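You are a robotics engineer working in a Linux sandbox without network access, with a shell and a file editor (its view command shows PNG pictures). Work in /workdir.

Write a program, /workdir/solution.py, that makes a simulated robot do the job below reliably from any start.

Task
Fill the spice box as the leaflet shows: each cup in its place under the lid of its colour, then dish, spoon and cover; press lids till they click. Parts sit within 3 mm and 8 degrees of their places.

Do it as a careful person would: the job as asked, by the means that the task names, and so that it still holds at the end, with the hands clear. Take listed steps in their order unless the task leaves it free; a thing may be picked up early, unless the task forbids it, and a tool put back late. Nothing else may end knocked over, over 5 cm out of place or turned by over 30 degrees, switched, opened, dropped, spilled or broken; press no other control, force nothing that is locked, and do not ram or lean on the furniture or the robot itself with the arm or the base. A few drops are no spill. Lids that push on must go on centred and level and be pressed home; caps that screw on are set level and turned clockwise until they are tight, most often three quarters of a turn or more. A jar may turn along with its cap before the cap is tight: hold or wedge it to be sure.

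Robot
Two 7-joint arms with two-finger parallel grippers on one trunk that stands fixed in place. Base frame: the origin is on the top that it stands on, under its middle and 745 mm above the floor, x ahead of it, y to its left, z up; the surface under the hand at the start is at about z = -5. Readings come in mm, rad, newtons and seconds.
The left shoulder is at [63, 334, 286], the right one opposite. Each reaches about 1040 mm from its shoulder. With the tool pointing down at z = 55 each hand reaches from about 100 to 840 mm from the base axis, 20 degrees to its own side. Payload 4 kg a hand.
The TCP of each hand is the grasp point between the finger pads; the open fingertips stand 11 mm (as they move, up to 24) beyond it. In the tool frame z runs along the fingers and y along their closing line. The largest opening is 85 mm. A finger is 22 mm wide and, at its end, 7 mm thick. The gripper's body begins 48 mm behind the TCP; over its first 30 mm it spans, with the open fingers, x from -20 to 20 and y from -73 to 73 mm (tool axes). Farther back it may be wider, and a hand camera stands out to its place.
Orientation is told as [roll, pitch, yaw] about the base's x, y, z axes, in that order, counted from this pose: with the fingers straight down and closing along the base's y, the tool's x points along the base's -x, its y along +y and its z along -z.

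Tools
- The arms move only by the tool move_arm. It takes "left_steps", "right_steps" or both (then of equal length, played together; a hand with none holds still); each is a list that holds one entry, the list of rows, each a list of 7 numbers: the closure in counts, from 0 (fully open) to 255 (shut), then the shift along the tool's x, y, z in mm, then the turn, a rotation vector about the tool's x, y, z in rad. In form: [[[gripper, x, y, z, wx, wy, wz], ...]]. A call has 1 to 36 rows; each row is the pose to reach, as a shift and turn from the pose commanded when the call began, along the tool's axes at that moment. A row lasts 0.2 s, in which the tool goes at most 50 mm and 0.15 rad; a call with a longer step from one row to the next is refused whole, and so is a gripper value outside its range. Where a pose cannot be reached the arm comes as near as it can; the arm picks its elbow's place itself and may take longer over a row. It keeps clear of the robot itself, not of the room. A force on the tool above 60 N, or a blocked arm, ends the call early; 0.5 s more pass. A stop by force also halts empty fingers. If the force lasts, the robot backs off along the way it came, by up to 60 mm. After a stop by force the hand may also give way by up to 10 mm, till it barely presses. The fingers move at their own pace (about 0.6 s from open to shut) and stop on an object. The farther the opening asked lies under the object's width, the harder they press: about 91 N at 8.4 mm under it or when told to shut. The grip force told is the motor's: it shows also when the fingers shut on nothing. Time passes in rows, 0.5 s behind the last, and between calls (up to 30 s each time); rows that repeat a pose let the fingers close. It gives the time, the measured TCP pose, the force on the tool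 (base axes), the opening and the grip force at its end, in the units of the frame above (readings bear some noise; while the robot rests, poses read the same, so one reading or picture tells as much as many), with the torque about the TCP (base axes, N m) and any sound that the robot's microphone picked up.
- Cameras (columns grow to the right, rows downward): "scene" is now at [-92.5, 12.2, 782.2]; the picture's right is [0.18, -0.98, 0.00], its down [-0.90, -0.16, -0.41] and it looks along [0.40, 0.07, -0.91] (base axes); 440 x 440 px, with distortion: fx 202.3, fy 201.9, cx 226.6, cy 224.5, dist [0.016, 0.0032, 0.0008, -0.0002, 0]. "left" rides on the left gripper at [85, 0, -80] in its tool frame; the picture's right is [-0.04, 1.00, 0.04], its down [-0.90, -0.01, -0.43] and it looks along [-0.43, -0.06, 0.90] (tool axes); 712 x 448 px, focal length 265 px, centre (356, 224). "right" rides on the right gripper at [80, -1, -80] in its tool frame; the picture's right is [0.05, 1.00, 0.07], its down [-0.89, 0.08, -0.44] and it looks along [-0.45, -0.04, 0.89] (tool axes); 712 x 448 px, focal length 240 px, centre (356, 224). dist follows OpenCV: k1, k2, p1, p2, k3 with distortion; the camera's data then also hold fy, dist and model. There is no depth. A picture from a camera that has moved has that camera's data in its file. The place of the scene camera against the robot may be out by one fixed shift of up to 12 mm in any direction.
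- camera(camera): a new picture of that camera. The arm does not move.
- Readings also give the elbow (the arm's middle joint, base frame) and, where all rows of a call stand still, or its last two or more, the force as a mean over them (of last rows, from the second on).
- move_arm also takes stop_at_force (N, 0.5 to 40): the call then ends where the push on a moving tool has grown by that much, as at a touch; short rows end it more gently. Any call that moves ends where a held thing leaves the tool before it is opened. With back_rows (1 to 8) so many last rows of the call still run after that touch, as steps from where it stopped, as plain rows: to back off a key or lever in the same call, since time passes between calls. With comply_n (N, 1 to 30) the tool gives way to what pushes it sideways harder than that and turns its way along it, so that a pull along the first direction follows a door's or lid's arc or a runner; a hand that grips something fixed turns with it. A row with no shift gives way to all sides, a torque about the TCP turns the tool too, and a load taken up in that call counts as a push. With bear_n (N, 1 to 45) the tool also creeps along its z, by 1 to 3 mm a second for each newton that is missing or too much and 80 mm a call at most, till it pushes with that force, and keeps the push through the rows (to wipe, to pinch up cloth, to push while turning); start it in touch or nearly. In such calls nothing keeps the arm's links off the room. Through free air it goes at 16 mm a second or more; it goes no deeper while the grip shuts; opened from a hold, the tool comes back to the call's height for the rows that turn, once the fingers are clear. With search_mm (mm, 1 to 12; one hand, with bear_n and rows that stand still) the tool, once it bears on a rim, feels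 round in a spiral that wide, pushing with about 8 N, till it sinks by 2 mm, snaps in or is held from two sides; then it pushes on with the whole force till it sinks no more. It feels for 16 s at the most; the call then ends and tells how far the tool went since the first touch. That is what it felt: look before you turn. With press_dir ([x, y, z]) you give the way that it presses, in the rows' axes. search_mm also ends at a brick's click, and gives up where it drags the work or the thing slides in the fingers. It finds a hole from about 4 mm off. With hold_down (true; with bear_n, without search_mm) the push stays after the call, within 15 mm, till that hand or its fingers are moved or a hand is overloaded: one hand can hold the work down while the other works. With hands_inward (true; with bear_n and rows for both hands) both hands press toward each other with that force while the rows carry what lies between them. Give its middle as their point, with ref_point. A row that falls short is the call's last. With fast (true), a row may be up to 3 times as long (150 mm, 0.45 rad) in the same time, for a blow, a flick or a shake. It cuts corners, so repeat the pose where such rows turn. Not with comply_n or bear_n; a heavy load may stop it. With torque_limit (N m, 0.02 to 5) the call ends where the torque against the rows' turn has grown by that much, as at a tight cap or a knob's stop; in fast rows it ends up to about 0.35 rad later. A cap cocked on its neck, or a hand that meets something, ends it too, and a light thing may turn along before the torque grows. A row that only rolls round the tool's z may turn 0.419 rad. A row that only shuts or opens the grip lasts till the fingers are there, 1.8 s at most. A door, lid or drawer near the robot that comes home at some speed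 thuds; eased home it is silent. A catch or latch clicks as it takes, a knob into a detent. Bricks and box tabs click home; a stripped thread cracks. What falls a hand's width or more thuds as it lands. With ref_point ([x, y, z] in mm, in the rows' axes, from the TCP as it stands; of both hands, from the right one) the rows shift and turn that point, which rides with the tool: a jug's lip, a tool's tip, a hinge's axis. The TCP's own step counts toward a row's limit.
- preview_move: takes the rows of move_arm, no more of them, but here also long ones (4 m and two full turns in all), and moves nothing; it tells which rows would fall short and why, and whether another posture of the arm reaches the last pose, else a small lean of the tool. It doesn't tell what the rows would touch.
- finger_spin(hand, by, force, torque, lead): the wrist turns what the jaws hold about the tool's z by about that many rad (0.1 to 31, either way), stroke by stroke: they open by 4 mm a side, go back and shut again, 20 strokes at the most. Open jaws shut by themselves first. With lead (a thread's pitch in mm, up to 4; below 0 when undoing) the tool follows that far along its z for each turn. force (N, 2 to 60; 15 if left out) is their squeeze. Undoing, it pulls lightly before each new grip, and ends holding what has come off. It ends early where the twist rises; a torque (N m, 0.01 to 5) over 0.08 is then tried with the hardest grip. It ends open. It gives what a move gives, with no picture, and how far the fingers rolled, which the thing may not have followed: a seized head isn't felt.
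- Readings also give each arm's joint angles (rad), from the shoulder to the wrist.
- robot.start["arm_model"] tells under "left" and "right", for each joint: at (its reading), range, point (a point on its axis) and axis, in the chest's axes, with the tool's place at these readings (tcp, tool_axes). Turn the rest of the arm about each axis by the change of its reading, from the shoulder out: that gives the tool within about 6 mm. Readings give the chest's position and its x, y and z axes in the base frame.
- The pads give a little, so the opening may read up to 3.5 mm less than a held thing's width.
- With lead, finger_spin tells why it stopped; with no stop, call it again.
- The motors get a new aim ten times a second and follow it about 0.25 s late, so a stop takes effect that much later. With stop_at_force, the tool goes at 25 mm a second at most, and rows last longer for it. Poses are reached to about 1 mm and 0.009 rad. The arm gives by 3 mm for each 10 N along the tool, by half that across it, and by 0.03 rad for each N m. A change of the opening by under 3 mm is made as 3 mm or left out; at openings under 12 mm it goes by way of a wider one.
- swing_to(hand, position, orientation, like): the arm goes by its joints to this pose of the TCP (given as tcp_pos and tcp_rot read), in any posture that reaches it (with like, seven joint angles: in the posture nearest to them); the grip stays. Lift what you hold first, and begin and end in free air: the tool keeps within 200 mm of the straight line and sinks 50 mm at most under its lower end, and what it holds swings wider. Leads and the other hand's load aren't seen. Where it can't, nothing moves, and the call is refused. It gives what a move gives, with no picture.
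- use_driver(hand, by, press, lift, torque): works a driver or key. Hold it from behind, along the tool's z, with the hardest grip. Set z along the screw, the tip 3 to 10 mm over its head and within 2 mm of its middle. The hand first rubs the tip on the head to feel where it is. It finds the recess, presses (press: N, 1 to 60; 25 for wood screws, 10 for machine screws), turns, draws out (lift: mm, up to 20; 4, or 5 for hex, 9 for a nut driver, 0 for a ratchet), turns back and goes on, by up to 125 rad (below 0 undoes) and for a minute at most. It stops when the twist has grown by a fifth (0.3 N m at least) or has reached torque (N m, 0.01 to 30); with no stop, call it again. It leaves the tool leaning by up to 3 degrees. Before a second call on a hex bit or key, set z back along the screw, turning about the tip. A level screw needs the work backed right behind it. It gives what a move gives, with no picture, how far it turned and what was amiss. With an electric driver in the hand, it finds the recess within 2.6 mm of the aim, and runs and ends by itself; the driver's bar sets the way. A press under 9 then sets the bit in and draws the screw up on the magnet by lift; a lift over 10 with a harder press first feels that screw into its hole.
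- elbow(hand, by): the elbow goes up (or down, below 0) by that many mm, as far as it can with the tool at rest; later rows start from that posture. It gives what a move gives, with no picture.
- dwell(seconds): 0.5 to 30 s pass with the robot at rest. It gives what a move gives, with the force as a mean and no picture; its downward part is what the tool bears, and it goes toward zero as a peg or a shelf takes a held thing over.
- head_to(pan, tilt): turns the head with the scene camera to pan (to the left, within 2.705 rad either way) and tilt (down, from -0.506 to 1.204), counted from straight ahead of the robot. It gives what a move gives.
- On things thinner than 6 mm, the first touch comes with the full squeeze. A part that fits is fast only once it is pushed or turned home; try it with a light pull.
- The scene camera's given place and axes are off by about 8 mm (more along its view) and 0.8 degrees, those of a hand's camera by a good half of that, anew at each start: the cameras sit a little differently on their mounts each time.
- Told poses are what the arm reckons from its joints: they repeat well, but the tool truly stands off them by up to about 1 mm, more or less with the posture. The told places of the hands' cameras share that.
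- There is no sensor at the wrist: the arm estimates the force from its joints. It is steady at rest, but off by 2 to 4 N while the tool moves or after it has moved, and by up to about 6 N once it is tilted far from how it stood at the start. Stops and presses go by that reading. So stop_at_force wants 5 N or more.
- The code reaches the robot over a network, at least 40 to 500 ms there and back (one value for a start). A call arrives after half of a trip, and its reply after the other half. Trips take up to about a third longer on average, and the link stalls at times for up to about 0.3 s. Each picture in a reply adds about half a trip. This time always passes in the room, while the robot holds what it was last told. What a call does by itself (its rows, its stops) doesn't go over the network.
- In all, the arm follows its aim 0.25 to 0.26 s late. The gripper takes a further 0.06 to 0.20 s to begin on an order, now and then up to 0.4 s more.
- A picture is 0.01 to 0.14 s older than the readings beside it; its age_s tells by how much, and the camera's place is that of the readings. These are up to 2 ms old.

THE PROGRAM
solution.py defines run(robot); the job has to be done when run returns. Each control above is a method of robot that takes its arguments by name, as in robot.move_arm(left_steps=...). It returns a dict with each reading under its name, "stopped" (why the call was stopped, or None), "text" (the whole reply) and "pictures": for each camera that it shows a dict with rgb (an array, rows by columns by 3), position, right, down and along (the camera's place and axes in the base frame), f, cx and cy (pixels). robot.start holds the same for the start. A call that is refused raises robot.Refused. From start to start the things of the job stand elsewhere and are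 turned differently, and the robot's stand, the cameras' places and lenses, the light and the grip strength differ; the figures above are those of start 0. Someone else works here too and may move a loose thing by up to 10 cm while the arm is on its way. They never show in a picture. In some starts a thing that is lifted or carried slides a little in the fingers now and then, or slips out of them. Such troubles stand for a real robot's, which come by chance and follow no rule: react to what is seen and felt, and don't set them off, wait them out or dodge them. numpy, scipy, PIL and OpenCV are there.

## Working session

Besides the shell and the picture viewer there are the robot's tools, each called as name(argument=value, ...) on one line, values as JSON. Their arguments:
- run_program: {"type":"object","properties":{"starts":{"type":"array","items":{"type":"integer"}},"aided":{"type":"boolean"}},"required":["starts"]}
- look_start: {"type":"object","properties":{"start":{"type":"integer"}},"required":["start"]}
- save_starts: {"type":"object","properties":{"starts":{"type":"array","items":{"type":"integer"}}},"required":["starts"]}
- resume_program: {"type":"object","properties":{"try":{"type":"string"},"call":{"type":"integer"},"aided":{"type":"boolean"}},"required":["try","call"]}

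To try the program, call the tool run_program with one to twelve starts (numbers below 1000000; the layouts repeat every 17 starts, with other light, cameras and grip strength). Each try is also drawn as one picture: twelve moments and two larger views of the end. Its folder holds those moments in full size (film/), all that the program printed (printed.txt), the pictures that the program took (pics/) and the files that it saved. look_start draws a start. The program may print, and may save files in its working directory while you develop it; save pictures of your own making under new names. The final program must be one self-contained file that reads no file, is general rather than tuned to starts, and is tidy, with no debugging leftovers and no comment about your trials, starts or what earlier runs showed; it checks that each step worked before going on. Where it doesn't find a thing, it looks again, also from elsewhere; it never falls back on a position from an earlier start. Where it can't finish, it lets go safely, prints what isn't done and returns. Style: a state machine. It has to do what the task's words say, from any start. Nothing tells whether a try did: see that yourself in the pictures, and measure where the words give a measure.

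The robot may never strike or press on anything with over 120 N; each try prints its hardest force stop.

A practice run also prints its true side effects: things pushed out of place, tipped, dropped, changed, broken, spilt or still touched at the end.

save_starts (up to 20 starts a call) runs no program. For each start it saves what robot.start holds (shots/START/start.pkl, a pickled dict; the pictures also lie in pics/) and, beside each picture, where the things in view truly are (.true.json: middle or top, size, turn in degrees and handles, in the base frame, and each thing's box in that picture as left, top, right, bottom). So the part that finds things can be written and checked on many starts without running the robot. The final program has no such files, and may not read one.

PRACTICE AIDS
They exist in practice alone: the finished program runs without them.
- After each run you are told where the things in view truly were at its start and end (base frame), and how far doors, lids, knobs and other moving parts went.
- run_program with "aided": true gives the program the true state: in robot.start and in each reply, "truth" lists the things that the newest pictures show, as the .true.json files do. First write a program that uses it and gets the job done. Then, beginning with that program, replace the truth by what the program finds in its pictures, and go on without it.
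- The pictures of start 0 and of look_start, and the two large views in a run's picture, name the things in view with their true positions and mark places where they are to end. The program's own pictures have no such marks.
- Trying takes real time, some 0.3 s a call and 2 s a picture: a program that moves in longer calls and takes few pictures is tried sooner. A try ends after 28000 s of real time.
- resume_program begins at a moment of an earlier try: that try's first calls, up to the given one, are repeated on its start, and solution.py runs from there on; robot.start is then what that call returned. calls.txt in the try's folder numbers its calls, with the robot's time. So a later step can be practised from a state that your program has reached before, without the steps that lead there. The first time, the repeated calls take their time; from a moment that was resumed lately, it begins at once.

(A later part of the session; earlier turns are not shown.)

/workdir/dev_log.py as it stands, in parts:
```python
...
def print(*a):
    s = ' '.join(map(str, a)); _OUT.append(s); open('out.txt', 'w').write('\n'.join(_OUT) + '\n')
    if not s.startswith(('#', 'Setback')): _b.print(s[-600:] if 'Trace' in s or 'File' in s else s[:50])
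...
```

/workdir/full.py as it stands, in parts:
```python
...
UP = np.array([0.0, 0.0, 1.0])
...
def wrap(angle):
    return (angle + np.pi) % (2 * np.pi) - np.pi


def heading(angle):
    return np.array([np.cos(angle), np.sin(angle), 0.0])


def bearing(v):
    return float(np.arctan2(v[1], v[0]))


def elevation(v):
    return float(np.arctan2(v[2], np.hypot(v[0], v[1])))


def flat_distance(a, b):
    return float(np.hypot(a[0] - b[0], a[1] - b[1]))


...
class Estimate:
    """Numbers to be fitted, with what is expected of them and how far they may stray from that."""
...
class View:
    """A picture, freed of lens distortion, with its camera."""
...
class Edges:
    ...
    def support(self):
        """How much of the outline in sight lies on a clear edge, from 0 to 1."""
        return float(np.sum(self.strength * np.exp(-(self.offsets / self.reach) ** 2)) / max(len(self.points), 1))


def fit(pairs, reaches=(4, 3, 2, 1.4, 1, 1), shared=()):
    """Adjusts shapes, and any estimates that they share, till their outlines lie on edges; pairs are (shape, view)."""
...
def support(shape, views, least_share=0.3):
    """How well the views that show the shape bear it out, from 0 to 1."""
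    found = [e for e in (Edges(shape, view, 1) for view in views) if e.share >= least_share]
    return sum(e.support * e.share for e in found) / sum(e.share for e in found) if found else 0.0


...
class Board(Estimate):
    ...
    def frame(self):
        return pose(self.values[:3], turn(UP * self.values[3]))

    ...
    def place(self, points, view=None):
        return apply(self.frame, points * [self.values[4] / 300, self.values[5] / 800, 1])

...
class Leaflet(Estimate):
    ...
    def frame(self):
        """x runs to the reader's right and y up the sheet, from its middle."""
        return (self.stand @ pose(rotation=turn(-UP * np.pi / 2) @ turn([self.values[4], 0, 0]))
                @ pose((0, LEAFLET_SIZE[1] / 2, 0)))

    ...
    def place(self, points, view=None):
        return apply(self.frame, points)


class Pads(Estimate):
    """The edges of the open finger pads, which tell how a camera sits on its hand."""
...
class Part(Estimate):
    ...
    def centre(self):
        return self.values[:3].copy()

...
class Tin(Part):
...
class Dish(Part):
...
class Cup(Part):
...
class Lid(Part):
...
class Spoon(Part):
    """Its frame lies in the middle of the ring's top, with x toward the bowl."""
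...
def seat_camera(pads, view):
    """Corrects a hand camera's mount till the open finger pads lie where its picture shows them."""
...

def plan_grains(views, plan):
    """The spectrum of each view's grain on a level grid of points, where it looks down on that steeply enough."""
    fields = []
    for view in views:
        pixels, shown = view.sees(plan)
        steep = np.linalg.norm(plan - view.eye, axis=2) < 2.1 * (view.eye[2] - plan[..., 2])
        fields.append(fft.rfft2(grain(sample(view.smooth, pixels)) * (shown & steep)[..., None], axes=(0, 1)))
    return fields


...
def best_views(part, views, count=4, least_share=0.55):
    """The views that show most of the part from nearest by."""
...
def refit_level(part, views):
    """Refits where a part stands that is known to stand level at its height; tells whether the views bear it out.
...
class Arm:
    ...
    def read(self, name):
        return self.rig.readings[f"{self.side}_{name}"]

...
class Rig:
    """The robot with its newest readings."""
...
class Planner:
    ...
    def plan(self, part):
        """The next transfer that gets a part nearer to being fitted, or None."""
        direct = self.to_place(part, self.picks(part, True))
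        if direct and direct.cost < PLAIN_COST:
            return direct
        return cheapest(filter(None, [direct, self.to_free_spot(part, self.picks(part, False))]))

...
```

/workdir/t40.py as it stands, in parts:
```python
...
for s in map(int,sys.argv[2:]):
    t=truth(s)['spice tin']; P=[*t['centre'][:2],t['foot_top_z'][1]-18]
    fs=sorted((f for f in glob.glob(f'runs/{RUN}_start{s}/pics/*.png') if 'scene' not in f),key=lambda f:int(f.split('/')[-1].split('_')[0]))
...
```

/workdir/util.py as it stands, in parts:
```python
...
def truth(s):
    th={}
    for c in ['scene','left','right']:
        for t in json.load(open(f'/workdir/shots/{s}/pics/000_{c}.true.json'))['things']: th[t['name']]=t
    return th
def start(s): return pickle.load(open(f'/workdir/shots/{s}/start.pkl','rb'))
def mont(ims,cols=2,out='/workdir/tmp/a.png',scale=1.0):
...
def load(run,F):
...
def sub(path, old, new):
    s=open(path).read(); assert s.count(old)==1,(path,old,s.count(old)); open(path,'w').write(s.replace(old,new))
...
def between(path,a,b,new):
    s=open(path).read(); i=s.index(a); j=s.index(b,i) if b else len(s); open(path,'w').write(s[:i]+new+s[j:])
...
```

run_program(starts=[300006,300007,300008,300009,300010,300011,300012,300013,300014,300015,300016,300018])

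```text
start 300006: the program ran to its end; ended at 1040 s after 571 calls; force stops 0; side effects: none; picture: runs/047_start300006/film.png
truly, at the start (base frame, mm): spice tin middle [376.0, -73.0, 41.0], turned 80.0 degrees; yellow turmeric cup middle [356.0, 320.0, 22.0], turned -32.0 degrees; red chilli cup middle [296.0, 234.0, 22.0], turned 98.0 degrees; green coriander cup middle [145.0, 40.0, 14.0], turned -4.0 degrees; white ginger cup middle [229.0, 11.0, 22.0], turned 11.0 degrees; blue mustard cup middle [218.0, 279.0, 22.0], turned -149.0 degrees; orange cumin cup middle [137.0, 173.0, 14.0], turned -81.0 degrees; black pepper cup middle [513.0, 357.0, 14.0], turned -108.0 degrees; inner dish middle [366.0, 121.0, 12.0], turned 50.0 degrees; brass spice spoon middle [239.0, -79.0, 9.0], turned 89.0 degrees; yellow cup lid middle [339.0, -498.0, 12.0], turned -104.0 degrees; red cup lid middle [566.0, -388.0, 7.0], turned 118.0 degrees; green cup lid middle [229.0, -421.0, 14.0], turned -28.0 degrees; white cup lid middle [236.0, -223.0, 14.0], turned -81.0 degrees; blue cup lid middle [376.0, -436.0, 14.0], turned 108.0 degrees; orange cup lid middle [105.0, -220.0, 7.0], turned 152.0 degrees
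truly, at the end (base frame, mm): spice tin middle [377.0, -73.0, 41.0], turned 80.0 degrees; spice tin cover middle [377.0, -73.0, 86.0], turned 49.0 degrees; red tray middle [291.0, -765.0, 6.0], turned -110.0 degrees; yellow towel middle [29.0, -755.0, 17.0], its own corners [[54.0, -864.0, -3.0], [102.0, -808.0, 10.0], [-27.0, -630.0, -3.0], [60.0, -829.0, 39.0]], 18% lying open
Setback in approach: the white cup is no longer where it was
Setback in approach: the dish lies a little differently
The spice box is filled and closed.

start 300007: the program ran to its end; ended at 856 s after 483 calls; force stops 0; side effects: none; picture: runs/047_start300007/film.png
truly, at the start (base frame, mm): spice tin middle [411.0, 93.0, 38.0], turned -96.0 degrees; yellow turmeric cup middle [188.0, 340.0, 20.0], turned -17.0 degrees; red chilli cup middle [464.0, 533.0, 16.0], turned -31.0 degrees; green coriander cup middle [135.0, 200.0, 12.0], turned 160.0 degrees; white ginger cup middle [227.0, 160.0, 20.0], turned -102.0 degrees; blue mustard cup middle [339.0, 420.0, 20.0], turned -82.0 degrees; orange cumin cup middle [232.0, 441.0, 20.0], turned -171.0 degrees; black pepper cup middle [546.0, 433.0, 12.0], turned -143.0 degrees; inner dish middle [382.0, 299.0, 11.0], turned -89.0 degrees; brass spice spoon middle [255.0, 55.0, 8.0], turned 32.0 degrees; yellow cup lid middle [274.0, -56.0, 13.0], turned -125.0 degrees; red cup lid middle [556.0, -225.0, 10.0], turned -173.0 degrees; green cup lid middle [356.0, -255.0, 13.0], turned -29.0 degrees; white cup lid middle [184.0, -137.0, 5.0], turned -127.0 degrees; blue cup lid middle [445.0, -303.0, 13.0], turned 170.0 degrees; orange cup lid middle [170.0, -40.0, 5.0], turned 59.0 degrees
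truly, at the end (base frame, mm): spice tin middle [411.0, 93.0, 38.0], turned -96.0 degrees; spice tin cover middle [411.0, 93.0, 80.0], turned -4.0 degrees; yellow towel middle [118.0, -613.0, 15.0], its own corners [[153.0, -719.0, -4.0], [196.0, -658.0, 9.0], [49.0, -494.0, -4.0], [156.0, -683.0, 38.0]], 18% lying open; red tray middle [391.0, -631.0, 5.0], turned -79.0 degrees
Setback in approach: the dish is no longer where it was
The spice box is filled and closed.

start 300008: the program ran to its end; ended at 904 s after 470 calls; force stops 0; side effects: none; picture: runs/047_start300008/film.png
truly, at the start (base frame, mm): spice tin middle [380.0, -48.0, 32.0], turned -107.0 degrees; yellow turmeric cup middle [275.0, 264.0, 15.0], turned -166.0 degrees; red chilli cup middle [484.0, 368.0, 12.0], turned -35.0 degrees; green coriander cup middle [190.0, 230.0, 12.0], turned 6.0 degrees; white ginger cup middle [368.0, 385.0, 11.0], turned -31.0 degrees; blue mustard cup middle [280.0, 342.0, 15.0], turned -125.0 degrees; orange cumin cup middle [378.0, 286.0, 15.0], turned 40.0 degrees; black pepper cup middle [243.0, 63.0, 15.0], turned -19.0 degrees; inner dish middle [406.0, 152.0, 7.0], turned -171.0 degrees; brass spice spoon middle [238.0, 6.0, 4.0], turned 159.0 degrees; yellow cup lid middle [269.0, -468.0, 1.0], turned 108.0 degrees; red cup lid middle [229.0, -104.0, 8.0], turned -92.0 degrees; green cup lid middle [360.0, -368.0, 8.0], turned -92.0 degrees; white cup lid middle [150.0, -400.0, 8.0], turned 119.0 degrees; blue cup lid middle [421.0, -399.0, 8.0], turned 15.0 degrees; orange cup lid middle [205.0, -197.0, 8.0], turned -64.0 degrees
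truly, at the end (base frame, mm): spice tin middle [381.0, -47.0, 32.0], turned -107.0 degrees; yellow turmeric cup middle [380.0, -48.0, 19.0], turned 175.0 degrees; red chilli cup middle [408.0, -89.0, 19.0], turned -105.0 degrees; green coriander cup middle [430.0, -45.0, 19.0], turned 99.0 degrees; white ginger cup middle [403.0, -3.0, 19.0], turned -148.0 degrees; blue mustard cup middle [353.0, -6.0, 19.0], turned 174.0 degrees; orange cumin cup middle [331.0, -52.0, 19.0], turned -9.0 degrees; inner dish middle [381.0, -47.0, 60.0], turned 178.0 degrees; brass spice spoon middle [356.0, -59.0, 60.0], turned -155.0 degrees; yellow cup lid middle [380.0, -48.0, 40.0], turned -174.0 degrees; red cup lid middle [408.0, -89.0, 40.0], turned -57.0 degrees; green cup lid middle [430.0, -45.0, 40.0], turned -59.0 degrees; white cup lid middle [403.0, -3.0, 40.0], turned 126.0 degrees; blue cup lid middle [353.0, -6.0, 40.0], turned 3.0 degrees; orange cup lid middle [331.0, -52.0, 40.0], turned -10.0 degrees; black cup lid middle [359.0, -92.0, 40.0], turned -32.0 degrees
The spice box is filled and closed.

start 300009: the program ran to its end; ended at 812 s after 443 calls; force stops 0; side effects: none; picture: runs/047_start300009/film.png
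truly, at the start (base frame, mm): spice tin middle [388.0, -10.0, 40.0], turned -99.0 degrees; yellow turmeric cup middle [190.0, 353.0, 21.0], turned -154.0 degrees; red chilli cup middle [257.0, 143.0, 21.0], turned -157.0 degrees; green coriander cup middle [61.0, 86.0, 13.0], turned -3.0 degrees; white ginger cup middle [369.0, 408.0, 13.0], turned 37.0 degrees; blue mustard cup middle [219.0, 55.0, 21.0], turned -168.0 degrees; orange cumin cup middle [364.0, 312.0, 21.0], turned -47.0 degrees; black pepper cup middle [467.0, 353.0, 21.0], turned 35.0 degrees; inner dish middle [397.0, 173.0, 12.0], turned -2.0 degrees; brass spice spoon middle [261.0, -41.0, 8.0], turned -77.0 degrees; yellow cup lid middle [335.0, -387.0, 13.0], turned 32.0 degrees; red cup lid middle [603.0, -362.0, 5.0], turned -55.0 degrees; green cup lid middle [237.0, -120.0, 13.0], turned 51.0 degrees; white cup lid middle [106.0, -217.0, 5.0], turned 31.0 degrees; blue cup lid middle [424.0, -432.0, 12.0], turned -135.0 degrees; orange cup lid middle [272.0, -187.0, 13.0], turned -154.0 degrees
truly, at the end (base frame, mm): spice tin middle [388.0, -11.0, 40.0], turned -99.0 degrees; spice tin cover middle [388.0, -11.0, 84.0], turned 113.0 degrees; yellow towel middle [93.0, -724.0, 16.0], its own corners [[124.0, -831.0, -4.0], [169.0, -772.0, 9.0], [28.0, -603.0, -4.0], [128.0, -796.0, 38.0]], 18% lying open; red tray middle [361.0, -725.0, 5.0], turned -43.0 degrees
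Setback in grasp: the fingers met something on their way to the blue cup
The spice box is filled and closed.

start 300010: the program ran to its end; ended at 797 s after 448 calls; force stops 0; side effects: none; picture: runs/047_start300010/film.png
truly, at the start (base frame, mm): spice tin middle [394.0, 73.0, 35.0], turned -74.0 degrees; yellow turmeric cup middle [330.0, 432.0, 18.0], turned 101.0 degrees; red chilli cup middle [250.0, 246.0, 18.0], turned -16.0 degrees; green coriander cup middle [137.0, 237.0, 11.0], turned -83.0 degrees; white ginger cup middle [250.0, 150.0, 18.0], turned 25.0 degrees; blue mustard cup middle [475.0, 415.0, 18.0], turned -96.0 degrees; black pepper cup middle [504.0, 496.0, 15.0], turned 122.0 degrees; inner dish middle [394.0, 275.0, 11.0], turned -157.0 degrees; brass spice spoon middle [251.0, 67.0, 7.0], turned 83.0 degrees; yellow cup lid middle [228.0, -84.0, 12.0], turned 52.0 degrees; red cup lid middle [523.0, -241.0, 5.0], turned -162.0 degrees; green cup lid middle [279.0, -260.0, 12.0], turned -171.0 degrees; white cup lid middle [104.0, -124.0, 5.0], turned -170.0 degrees; blue cup lid middle [356.0, -356.0, 10.0], turned -37.0 degrees; orange cup lid middle [136.0, -51.0, 5.0], turned 162.0 degrees; black cup lid middle [239.0, -162.0, 12.0], turned -121.0 degrees
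truly, at the end (base frame, mm): spice tin middle [395.0, 73.0, 35.0], turned -75.0 degrees; spice tin cover middle [395.0, 73.0, 74.0], turned 174.0 degrees; red tray middle [288.0, -663.0, 5.0], turned -96.0 degrees; yellow towel middle [-5.0, -590.0, 16.0], its own corners [[13.0, -700.0, -4.0], [65.0, -647.0, 10.0], [-55.0, -462.0, -4.0], [21.0, -666.0, 38.0]], 18% lying open
The spice box is filled and closed.

start 300011: the program ran to its end; ended at 821 s after 451 calls; force stops 0; side effects: none; picture: runs/047_start300011/film.png
truly, at the start (base frame, mm): spice tin middle [371.0, -69.0, 33.0], turned -101.0 degrees; yellow turmeric cup middle [243.0, 62.0, 15.0], turned -112.0 degrees; red chilli cup middle [521.0, 323.0, 15.0], turned -102.0 degrees; green coriander cup middle [240.0, 313.0, 15.0], turned 120.0 degrees; white ginger cup middle [346.0, 390.0, 8.0], turned 48.0 degrees; blue mustard cup middle [254.0, 202.0, 15.0], turned 102.0 degrees; orange cumin cup middle [160.0, 201.0, 8.0], turned 4.0 degrees; black pepper cup middle [426.0, 352.0, 15.0], turned -11.0 degrees; inner dish middle [403.0, 155.0, 7.0], turned -63.0 degrees; brass spice spoon middle [248.0, -17.0, 4.0], turned 95.0 degrees; yellow cup lid middle [234.0, -191.0, 8.0], turned 90.0 degrees; red cup lid middle [593.0, -371.0, 1.0], turned -54.0 degrees; green cup lid middle [246.0, -125.0, 8.0], turned -39.0 degrees; white cup lid middle [283.0, -351.0, 8.0], turned -134.0 degrees; blue cup lid middle [314.0, -470.0, 7.0], turned -127.0 degrees; orange cup lid middle [198.0, -399.0, 8.0], turned -39.0 degrees
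truly, at the end (base frame, mm): spice tin middle [371.0, -69.0, 33.0], turned -102.0 degrees; yellow turmeric cup middle [371.0, -69.0, 19.0], turned -143.0 degrees; red chilli cup middle [400.0, -111.0, 19.0], turned -160.0 degrees; white ginger cup middle [393.0, -24.0, 19.0], turned -42.0 degrees; blue mustard cup middle [343.0, -26.0, 19.0], turned -7.0 degrees; orange cumin cup middle [322.0, -73.0, 19.0], turned -25.0 degrees; black pepper cup middle [350.0, -115.0, 19.0], turned 42.0 degrees; brass spice spoon middle [347.0, -80.0, 61.0], turned -155.0 degrees; yellow cup lid middle [371.0, -69.0, 40.0], turned 115.0 degrees; red cup lid middle [400.0, -111.0, 40.0], turned -76.0 degrees; green cup lid middle [421.0, -66.0, 40.0], turned -49.0 degrees; white cup lid middle [393.0, -24.0, 40.0], turned -82.0 degrees; blue cup lid middle [343.0, -26.0, 40.0], turned -61.0 degrees; orange cup lid middle [322.0, -73.0, 40.0], turned 64.0 degrees; black cup lid middle [350.0, -115.0, 40.0], turned 179.0 degrees; spice tin cover middle [371.0, -69.0, 73.0], turned 25.0 degrees
The spice box is filled and closed.

start 300012: the program ran to its end; ended at 918 s after 488 calls; force stops 0; side effects: none; picture: runs/047_start300012/film.png
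truly, at the start (base frame, mm): spice tin middle [392.0, -47.0, 38.0], turned -89.0 degrees; yellow turmeric cup middle [202.0, 382.0, 11.0], turned -22.0 degrees; red chilli cup middle [320.0, 377.0, 15.0], turned -124.0 degrees; green coriander cup middle [186.0, 147.0, 16.0], turned 139.0 degrees; white ginger cup middle [334.0, 307.0, 19.0], turned -76.0 degrees; blue mustard cup middle [237.0, 35.0, 19.0], turned -178.0 degrees; orange cumin cup middle [183.0, 260.0, 16.0], turned 98.0 degrees; black pepper cup middle [475.0, 372.0, 18.0], turned -85.0 degrees; inner dish middle [376.0, 152.0, 10.0], turned -145.0 degrees; brass spice spoon middle [245.0, -46.0, 7.0], turned -104.0 degrees; yellow cup lid middle [380.0, -485.0, 4.0], turned 24.0 degrees; red cup lid middle [593.0, -278.0, 4.0], turned 178.0 degrees; green cup lid middle [143.0, -173.0, 4.0], turned -17.0 degrees; white cup lid middle [225.0, -378.0, 10.0], turned 57.0 degrees; blue cup lid middle [266.0, -178.0, 12.0], turned -13.0 degrees; orange cup lid middle [343.0, -392.0, 12.0], turned 68.0 degrees
truly, at the end (base frame, mm): spice tin middle [392.0, -45.0, 38.0], turned -89.0 degrees; yellow turmeric cup middle [392.0, -46.0, 23.0], turned -62.0 degrees; red chilli cup middle [426.0, -88.0, 23.0], turned 143.0 degrees; white ginger cup middle [412.0, 4.0, 23.0], turned -166.0 degrees; blue mustard cup middle [358.0, -4.0, 23.0], turned -167.0 degrees; orange cumin cup middle [338.0, -53.0, 23.0], turned 35.0 degrees; black pepper cup middle [373.0, -98.0, 23.0], turned -118.0 degrees; inner dish middle [392.0, -45.0, 68.0], turned -158.0 degrees; brass spice spoon middle [366.0, -60.0, 69.0], turned -149.0 degrees; yellow cup lid middle [392.0, -46.0, 46.0], turned 88.0 degrees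; red cup lid middle [426.0, -88.0, 46.0], turned -100.0 degrees; green cup lid middle [447.0, -38.0, 46.0], turned 13.0 degrees; white cup lid middle [412.0, 4.0, 46.0], turned 7.0 degrees; blue cup lid middle [358.0, -4.0, 46.0], turned 11.0 degrees; orange cup lid middle [338.0, -53.0, 46.0], turned 121.0 degrees; black cup lid middle [373.0, -98.0, 46.0], turned -131.0 degrees
Setback in approach: the green cup is no longer where it was
The spice box is filled and closed.

start 300013: the program ran to its end; ended at 936 s after 478 calls; force stops 0; side effects: none; picture: runs/047_start300013/film.png
truly, at the start (base frame, mm): spice tin middle [366.0, -289.0, 40.0], turned -91.0 degrees; yellow turmeric cup middle [88.0, -96.0, 14.0], turned -74.0 degrees; red chilli cup middle [214.0, -38.0, 21.0], turned -107.0 degrees; green coriander cup middle [135.0, 53.0, 19.0], turned -40.0 degrees; white ginger cup middle [344.0, 44.0, 21.0], turned 176.0 degrees; blue mustard cup middle [206.0, -217.0, 21.0], turned -35.0 degrees; orange cumin cup middle [278.0, 101.0, 21.0], turned -84.0 degrees; black pepper cup middle [410.0, 71.0, 21.0], turned 44.0 degrees; inner dish middle [349.0, -95.0, 12.0], turned 49.0 degrees; brass spice spoon middle [206.0, -295.0, 9.0], turned 155.0 degrees; yellow cup lid middle [441.0, -679.0, 14.0], turned 166.0 degrees; red cup lid middle [314.0, -669.0, 14.0], turned -159.0 degrees; white cup lid middle [215.0, -369.0, 14.0], turned 82.0 degrees; orange cup lid middle [368.0, -701.0, 14.0], turned 138.0 degrees; black cup lid middle [37.0, -596.0, 6.0], turned 133.0 degrees; spice tin cover middle [386.0, -500.0, 19.0], turned 11.0 degrees
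truly, at the end (base frame, mm): spice tin middle [367.0, -289.0, 40.0], turned -91.0 degrees; inner dish middle [367.0, -290.0, 69.0], turned 11.0 degrees; brass spice spoon middle [343.0, -306.0, 70.0], turned -146.0 degrees; spice tin cover middle [367.0, -289.0, 83.0], turned 53.0 degrees
Setback in carry: the right arm was stopped on its way: stopped in row 7 (right hand): the held thing left the tool; the commanded pose is now the measured one
Setback in carry: the left arm was stopped on its way: stopped in row 8 (left hand): the held thing left the tool; the commanded pose is now the measured one
The spice box is filled and closed.

start 300014: the program ran to its end; ended at 932 s after 452 calls; force stops 0; side effects: none; picture: runs/047_start300014/film.png
truly, at the start (base frame, mm): spice tin middle [397.0, -206.0, 44.0], turned -80.0 degrees; yellow turmeric cup middle [127.0, 9.0, 17.0], turned 71.0 degrees; red chilli cup middle [338.0, 230.0, 22.0], turned 104.0 degrees; green coriander cup middle [103.0, -92.0, 17.0], turned 173.0 degrees; white ginger cup middle [239.0, -114.0, 25.0], turned 81.0 degrees; blue mustard cup middle [234.0, -19.0, 25.0], turned 68.0 degrees; orange cumin cup middle [291.0, 113.0, 25.0], turned -101.0 degrees; black pepper cup middle [491.0, 202.0, 23.0], turned -32.0 degrees; inner dish middle [393.0, -4.0, 16.0], turned -67.0 degrees; brass spice spoon middle [239.0, -209.0, 12.0], turned 93.0 degrees; yellow cup lid middle [239.0, -291.0, 18.0], turned 160.0 degrees; red cup lid middle [478.0, -583.0, 18.0], turned 108.0 degrees; green cup lid middle [330.0, -569.0, 18.0], turned 59.0 degrees; white cup lid middle [82.0, -466.0, 10.0], turned 106.0 degrees; blue cup lid middle [264.0, -370.0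, 18.0], turned -11.0 degrees; orange cup lid middle [403.0, -558.0, 18.0], turned 158.0 degrees
truly, at the end (base frame, mm): spice tin middle [398.0, -207.0, 44.0], turned -79.0 degrees; inner dish middle [398.0, -208.0, 75.0], turned -94.0 degrees; brass spice spoon middle [372.0, -225.0, 75.0], turned -147.0 degrees; spice tin cover middle [398.0, -207.0, 89.0], turned -123.0 degrees; yellow towel middle [68.0, -895.0, 20.0], its own corners [[98.0, -1002.0, 0.0], [144.0, -944.0, 14.0], [6.0, -773.0, 0.0], [103.0, -967.0, 42.0]], 18% lying open
The spice box is filled and closed.

start 300015: the program ran to its end; ended at 792 s after 457 calls; force stops 0; side effects: none; picture: runs/047_start300015/film.png
truly, at the start (base frame, mm): spice tin middle [462.0, 220.0, 37.0], turned -44.0 degrees; yellow turmeric cup middle [330.0, 529.0, 10.0], turned 114.0 degrees; red chilli cup middle [619.0, 521.0, 18.0], turned 160.0 degrees; green coriander cup middle [700.0, 531.0, 18.0], turned -41.0 degrees; white ginger cup middle [488.0, 513.0, 18.0], turned -78.0 degrees; blue mustard cup middle [398.0, 403.0, 18.0], turned -39.0 degrees; orange cumin cup middle [441.0, 676.0, 10.0], turned 137.0 degrees; black pepper cup middle [801.0, 422.0, 15.0], turned 145.0 degrees; inner dish middle [577.0, 383.0, 9.0], turned 85.0 degrees; brass spice spoon middle [346.0, 339.0, 6.0], turned 33.0 degrees; yellow cup lid middle [236.0, 227.0, 11.0], turned 129.0 degrees; red cup lid middle [424.0, -95.0, 3.0], turned -70.0 degrees; green cup lid middle [103.0, 75.0, 11.0], turned 83.0 degrees; white cup lid middle [283.0, 278.0, 11.0], turned 71.0 degrees; blue cup lid middle [114.0, -42.0, 3.0], turned 151.0 degrees; orange cup lid middle [165.0, 50.0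, 11.0], turned -45.0 degrees
truly, at the end (base frame, mm): spice tin middle [463.0, 220.0, 37.0], turned -43.0 degrees; spice tin cover middle [463.0, 220.0, 81.0], turned -137.0 degrees
The spice box is filled and closed.

start 300016: the program ran to its end; ended at 952 s after 526 calls; force stops 0; side effects: none; picture: runs/047_start300016/film.png
truly, at the start (base frame, mm): spice tin middle [398.0, 21.0, 35.0], turned -91.0 degrees; yellow turmeric cup middle [165.0, 290.0, 11.0], turned -86.0 degrees; red chilli cup middle [426.0, 461.0, 17.0], turned 118.0 degrees; green coriander cup middle [117.0, 193.0, 11.0], turned -115.0 degrees; white ginger cup middle [498.0, 371.0, 18.0], turned -107.0 degrees; blue mustard cup middle [255.0, 152.0, 18.0], turned -2.0 degrees; orange cumin cup middle [368.0, 372.0, 18.0], turned -27.0 degrees; black pepper cup middle [253.0, 405.0, 18.0], turned 49.0 degrees; inner dish middle [423.0, 242.0, 11.0], turned -28.0 degrees; brass spice spoon middle [266.0, 64.0, 8.0], turned -93.0 degrees; yellow cup lid middle [311.0, -324.0, 12.0], turned 177.0 degrees; red cup lid middle [554.0, -286.0, 4.0], turned 50.0 degrees; green cup lid middle [176.0, -98.0, 9.0], turned 85.0 degrees; white cup lid middle [100.0, -203.0, 4.0], turned 148.0 degrees; blue cup lid middle [199.0, -292.0, 12.0], turned -107.0 degrees; orange cup lid middle [379.0, -283.0, 12.0], turned -77.0 degrees
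truly, at the end (base frame, mm): spice tin middle [428.0, 47.0, 35.0], turned -91.0 degrees; spice tin cover middle [428.0, 47.0, 74.0], turned -43.0 degrees; red tray middle [199.0, -692.0, 5.0], turned -102.0 degrees; yellow towel middle [-19.0, -607.0, 16.0], its own corners [[-6.0, -718.0, -4.0], [48.0, -667.0, 9.0], [-64.0, -477.0, -4.0], [4.0, -684.0, 38.0]], 18% lying open
Setback in sight: the box is no longer where it was
The spice box is filled and closed.

start 300018: the program ran to its end; ended at 806 s after 439 calls; force stops 0; side effects: none; picture: runs/047_start300018/film.png
truly, at the start (base frame, mm): spice tin middle [351.0, -11.0, 37.0], turned -89.0 degrees; yellow turmeric cup middle [11.0, 182.0, 11.0], turned -143.0 degrees; red chilli cup middle [351.0, 394.0, 19.0], turned -18.0 degrees; green coriander cup middle [254.0, 256.0, 19.0], turned -119.0 degrees; white ginger cup middle [217.0, 71.0, 19.0], turned 43.0 degrees; blue mustard cup middle [305.0, 316.0, 19.0], turned -179.0 degrees; orange cumin cup middle [475.0, 337.0, 19.0], turned 13.0 degrees; black pepper cup middle [255.0, 137.0, 19.0], turned -144.0 degrees; inner dish middle [394.0, 172.0, 11.0], turned 79.0 degrees; brass spice spoon middle [221.0, -4.0, 7.0], turned 80.0 degrees; yellow cup lid middle [200.0, -247.0, 12.0], turned -177.0 degrees; red cup lid middle [553.0, -325.0, 4.0], turned -138.0 degrees; green cup lid middle [224.0, -370.0, 12.0], turned 86.0 degrees; white cup lid middle [333.0, -354.0, 12.0], turned 128.0 degrees; blue cup lid middle [242.0, -103.0, 12.0], turned 42.0 degrees; orange cup lid middle [114.0, -139.0, 4.0], turned 152.0 degrees
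truly, at the end (base frame, mm): spice tin middle [351.0, -11.0, 37.0], turned -89.0 degrees; spice tin cover middle [351.0, -11.0, 79.0], turned 57.0 degrees; red tray middle [191.0, -678.0, 4.0], turned -84.0 degrees
Setback in carry: the right arm was stopped on its way: stopped in row 9 (right hand): the held thing left the tool; the commanded pose is now the measured one
The spice box is filled and closed.
```

save_starts(starts=[300006,300007,300008,300009,300010,300011,300012,300013,300014,300015,300016,300018])

```text
shots/300006: start.pkl, pics/000_scene.true.json, pics/000_right.true.json, pics/000_left.true.json
shots/300007: start.pkl, pics/000_scene.true.json, pics/000_right.true.json, pics/000_left.true.json
shots/300008: start.pkl, pics/000_scene.true.json, pics/000_right.true.json, pics/000_left.true.json
shots/300009: start.pkl, pics/000_scene.true.json, pics/000_right.true.json, pics/000_left.true.json
shots/300010: start.pkl, pics/000_scene.true.json, pics/000_right.true.json, pics/000_left.true.json
shots/300011: start.pkl, pics/000_scene.true.json, pics/000_right.true.json, pics/000_left.true.json
shots/300012: start.pkl, pics/000_scene.true.json, pics/000_right.true.json, pics/000_left.true.json
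shots/300013: start.pkl, pics/000_scene.true.json, pics/000_right.true.json, pics/000_left.true.json
shots/300014: start.pkl, pics/000_scene.true.json, pics/000_right.true.json, pics/000_left.true.json
shots/300015: start.pkl, pics/000_scene.true.json, pics/000_right.true.json, pics/000_left.true.json
shots/300016: start.pkl, pics/000_scene.true.json, pics/000_right.true.json, pics/000_left.true.json
shots/300018: start.pkl, pics/000_scene.true.json, pics/000_right.true.json, pics/000_left.true.json
```

```bash
cd /workdir && cat > u9.py <<'EOF'
from util import *
import full as F, types, glob
from full import *
src=open('t40.py').read(); exec(src[src.index('def plan'):src.index('ims=[]')])
END={300006:(377,-73),300007:(411,93),300008:(381,-47),300009:(388,-11),300010:(395,73),300011:(371,-69),300012:(392,-45),300013:(367,-289),300014:(398,-207),300015:(463,220),300016:(428,47),300018:(351,-11)}
FACE={7:.2,8:7.9,9:-7.0,10:3.6,11:-2.8,12:-5,13:.7,14:2.5,15:3.2,16:-44,0:-5.3,2:-3.9}
B=dict(black=-20.5,blue=-140.5,green=99.5,orange=-80.5,red=39.5,white=159.5,yellow=None); ims=[]
for s,xy in END.items():
    t=truth(s)['spice tin']; k=t['size'][0]/162; size=Estimate([k],[0]); top=t['foot_top_z'][1]; right=FACE[s%17]-90
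    st=start(s); rig=Rig(types.SimpleNamespace(start=st)); pads=[]
    for a in rig.arms:
        pads.append((Pads(a.read('width')),View(st['pictures'][a.side],a.mount,a.pose))); seat_camera(*pads[-1])
    fs=sorted((f for f in glob.glob(f'runs/047_start{s}/pics/*.png') if 'scene' not in f),key=lambda f:int(f.split('/')[-1].split('_')[0]))
    def V(f):
        c=json.load(open(f[:-4]+'.json')); c['rgb']=cv2.imread(f)[...,::-1].copy(); v=View(c,rig.arms['right' in f].mount); v.f=f; return v
    tin=Tin(size,(*t['centre'][:2],top)); sv=[V(f) for f in fs[:13]]; size.spread[:]=0.004
    fit([(tin,v) for v in best_views(tin,sv,9)]+pads*3,(8,6,5,4,3,3,2,2,1.4,1),[size]+[a.mount for a in rig.arms]); top=tin.centre[2]; k=tin.scale
    P=[*xy,top-26]; seen=[(f,i) for f in fs[14:] if (i:=plan(f,P,95*k,220)) is not None]
    def share(i,lo,hi):
        h=cv2.cvtColor(i[35:185,35:185],cv2.COLOR_BGR2HSV); return ((h[...,0]>lo)&(h[...,0]<hi)&(h[...,1]>85)).mean()
    full_=[j for j,(f,i) in enumerate(seen) if share(i,50,85)>.025 and share(i,100,125)>.025]; j=full_[-1]
    E=[]
    for f,_ in seen[j-2:j+1]:
        v=V(f)
        if elevation(v.eye-P)<1.05: continue
        T=Tin(size,(*xy,top)); T.spread[2]=.1; fit([(T,v)],(5,4,3,2,1.4,1)); e=[]
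        for c,b in B.items():
            o=0 if b is None else Tin.RING*heading(np.radians(b+right)); p=T.place(o+UP*(Cup.FOOT-Tin.FLOOR+Lid.DISC)); l=Lid(size,p,colour=c)
            e.append((l.centre-p)[:2] if refit_level(l,[v]) else [np.nan]*2)
        E.append(e)
    e=np.linalg.norm(np.nanmean(E[-2:],axis=0),axis=1)
    best=(0,None,None)
    for f,i in seen[j+1:]:
        v=V(f); sp=Spoon(size,(*xy,top+(Dish.FLANGE+Spoon.FOOT-Dish.FLOOR)*k),np.radians(-59+right)); sp.spread[2:5]=0; fit([(sp,v)],(5,4,3,2,1.4,1)); q=support(sp,[v],.8)*(elevation(v.eye-P)>.9)
        if q>best[0]: best=(q,sp,i)
    q,sp,si=best
    print(s,'lids',e.round(1),'max',np.nanmax(e).round(1),'| spoon q %.2f yaw %.0f off %.1f deg %.1f mm'%(q,np.degrees(bearing(sp.frame[:3,0])),np.degrees(wrap(bearing(sp.frame[:3,0])-np.radians(-59+right))),flat_distance(sp.centre,np.array([*xy,0]))))
    a=seen[j-1][1].copy(); cv2.putText(a,str(s),(2,212),0,.6,(255,255,255),1); g=[n for n,(f,i) in enumerate(seen) if n>15 and share(i,50,85)>.02][0]
    ims+=[cv2.resize(x,(190,190),interpolation=cv2.INTER_AREA) for x in (seen[g-4][1],a,si,seen[-1][1])]
mont(ims,8,out='tmp/final.png')
EOF
python3 u9.py
```

```text
300006 lids [0.4 1.2 1.3 1.  1.5 2.  0.1] max 2.0 | spoon q 0.62 yaw -148 off 0.3 deg 0.3 mm/workdir/u9.py:31: RuntimeWarning: Mean of empty slice
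  e=np.linalg.norm(np.nanmean(E[-2:],axis=0),axis=1)
Traceback (most recent call last):
  File "/workdir/u9.py", line 31, in <module>
    e=np.linalg.norm(np.nanmean(E[-2:],axis=0),axis=1)
numpy.exceptions.AxisError: axis 1 is out of bounds for array of dimension 0
```

```bash
cd /workdir && python3 - <<'EOF'
from util import between, sub
between('u9.py',"    full_=[","    e=np.linalg.norm(",'''    E=[]; J=[]
    for n in range(len(seen)-4,20,-1):
        v=V(seen[n][0])
        if elevation(v.eye-P)<1.0 or len(E)==2: continue
        T=Tin(size,(*xy,top)); T.spread[2]=.1; fit([(T,v)],(5,4,3,2,1.4,1)); e=[]
        for c,b in B.items():
            o=0 if b is None else Tin.RING*heading(np.radians(b+right)); p=T.place(o+UP*(Cup.FOOT-Tin.FLOOR+Lid.DISC)); l=Lid(size,p,colour=c)
            e.append((l.centre-p)[:2] if refit_level(l,[v]) else [np.nan]*2)
        if np.isnan(e).sum()<=2: E.append(e); J.append(n)
    j=J[0]
''')
sub('u9.py',"a=seen[j-1][1]","a=seen[j][1]")
sub('u9.py',"if n>15 and share(i,50,85)>.02]","if n>15 and share(i,45,95)>.015]")
EOF
python3 u9.py 2>&1 | grep -v -i warn
```

```text
300006 lids [0.4 1.2 1.3 1.  1.5 2.  0.1] max 2.0 | spoon q 0.62 yaw -148 off 0.3 deg 0.3 mm
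300007 lids [0.9 1.1 1.2 1.8 0.8 1.4 0.8] max 1.8 | spoon q 0.56 yaw -141 off -0.1 deg 0.4 mm
300008 lids [1.1 1.2 0.6 2.  1.1 1.3 0.9] max 2.0 | spoon q 0.56 yaw -156 off 0.4 deg 1.6 mm
300009 lids [0.8 0.4 1.2 1.2 0.7 1.2 0.6] max 1.2 | spoon q 0.44 yaw -145 off 0.1 deg 0.2 mm
300010 lids [1.7 1.9 1.  2.1 0.7 1.4 0.1] max 2.1 | spoon q 0.42 yaw -151 off 0.3 deg 1.2 mm
300011 lids [0.3 1.2 0.5 0.5 0.5 0.6 0.4] max 1.2 | spoon q 0.49 yaw -154 off 0.0 deg 0.1 mm
300012 lids [1.2 1.3 2.1 2.3 1.6 1.9 1. ] max 2.3 | spoon q 0.61 yaw -148 off 0.3 deg 0.7 mm
300013 lids [1.5 0.2 0.6 0.5 0.2 0.7 0.6] max 1.5 | spoon q 0.45 yaw -146 off 0.1 deg 1.4 mm
300014 lids [0.3 0.7 0.7 1.8 0.8 0.4 0.9] max 1.8 | spoon q 0.66 yaw -147 off -1.1 deg 1.3 mm
300015 lids [0.6 1.2 2.3 1.7 1.5 1.  0.4] max 2.3 | spoon q 0.49 yaw 167 off -0.3 deg 1.0 mm
300016 lids [1.  1.7 0.3 1.2 0.8 0.6 1. ] max 1.7 | spoon q 0.54 yaw -154 off -0.2 deg 1.0 mm
300018 lids [0.7 1.2 0.1 0.3 0.4 0.6 0.7] max 1.2 | spoon q 0.58 yaw -153 off -0.4 deg 0.6 mm
```

View /workdir/tmp/final.png

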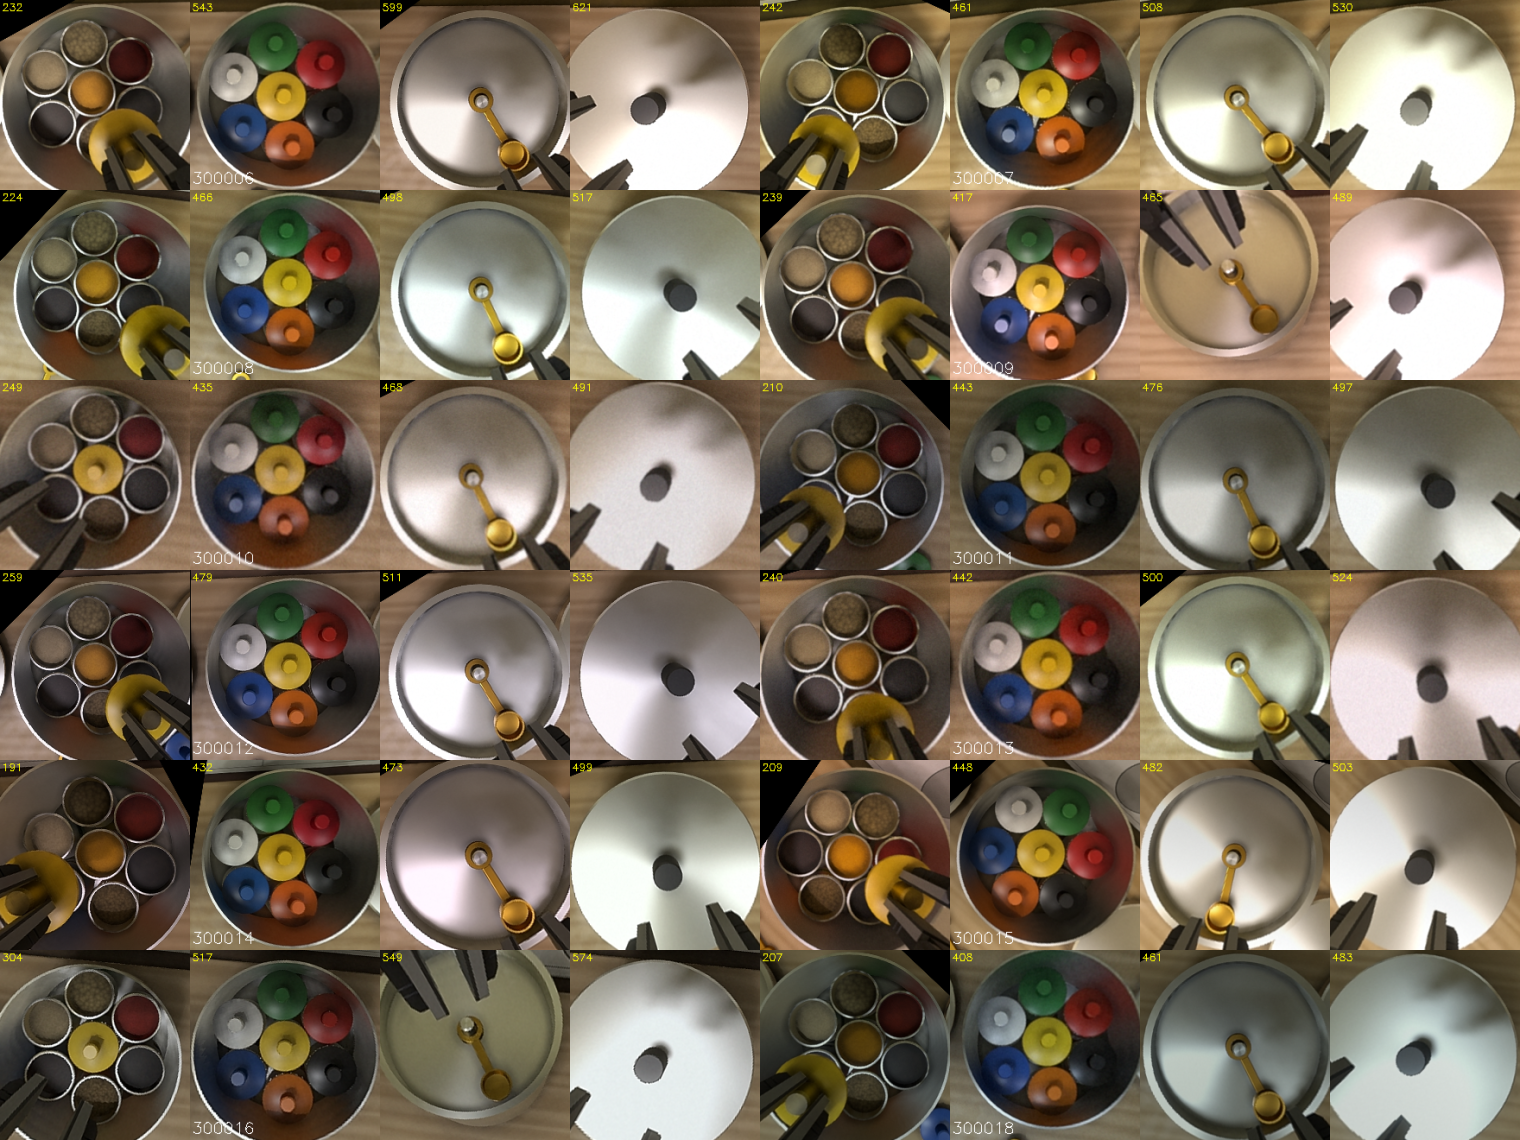

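```bash
cd /workdir && cmp solution.py runs/047_start300018/solution.py && echo "solution.py is the tested file"; grep -n "open(\|pickle\|truth\|imwrite\|print(" solution.py; awk 'length>120' solution.py | wc -l
```

```text
solution.py is the tested file
1954:                print(f"Setback in {state.__name__}: {trouble}")
2378:        print(f"Not fitted: {', '.join(undone)}." if undone else "The spice box is filled and closed.")
0
```

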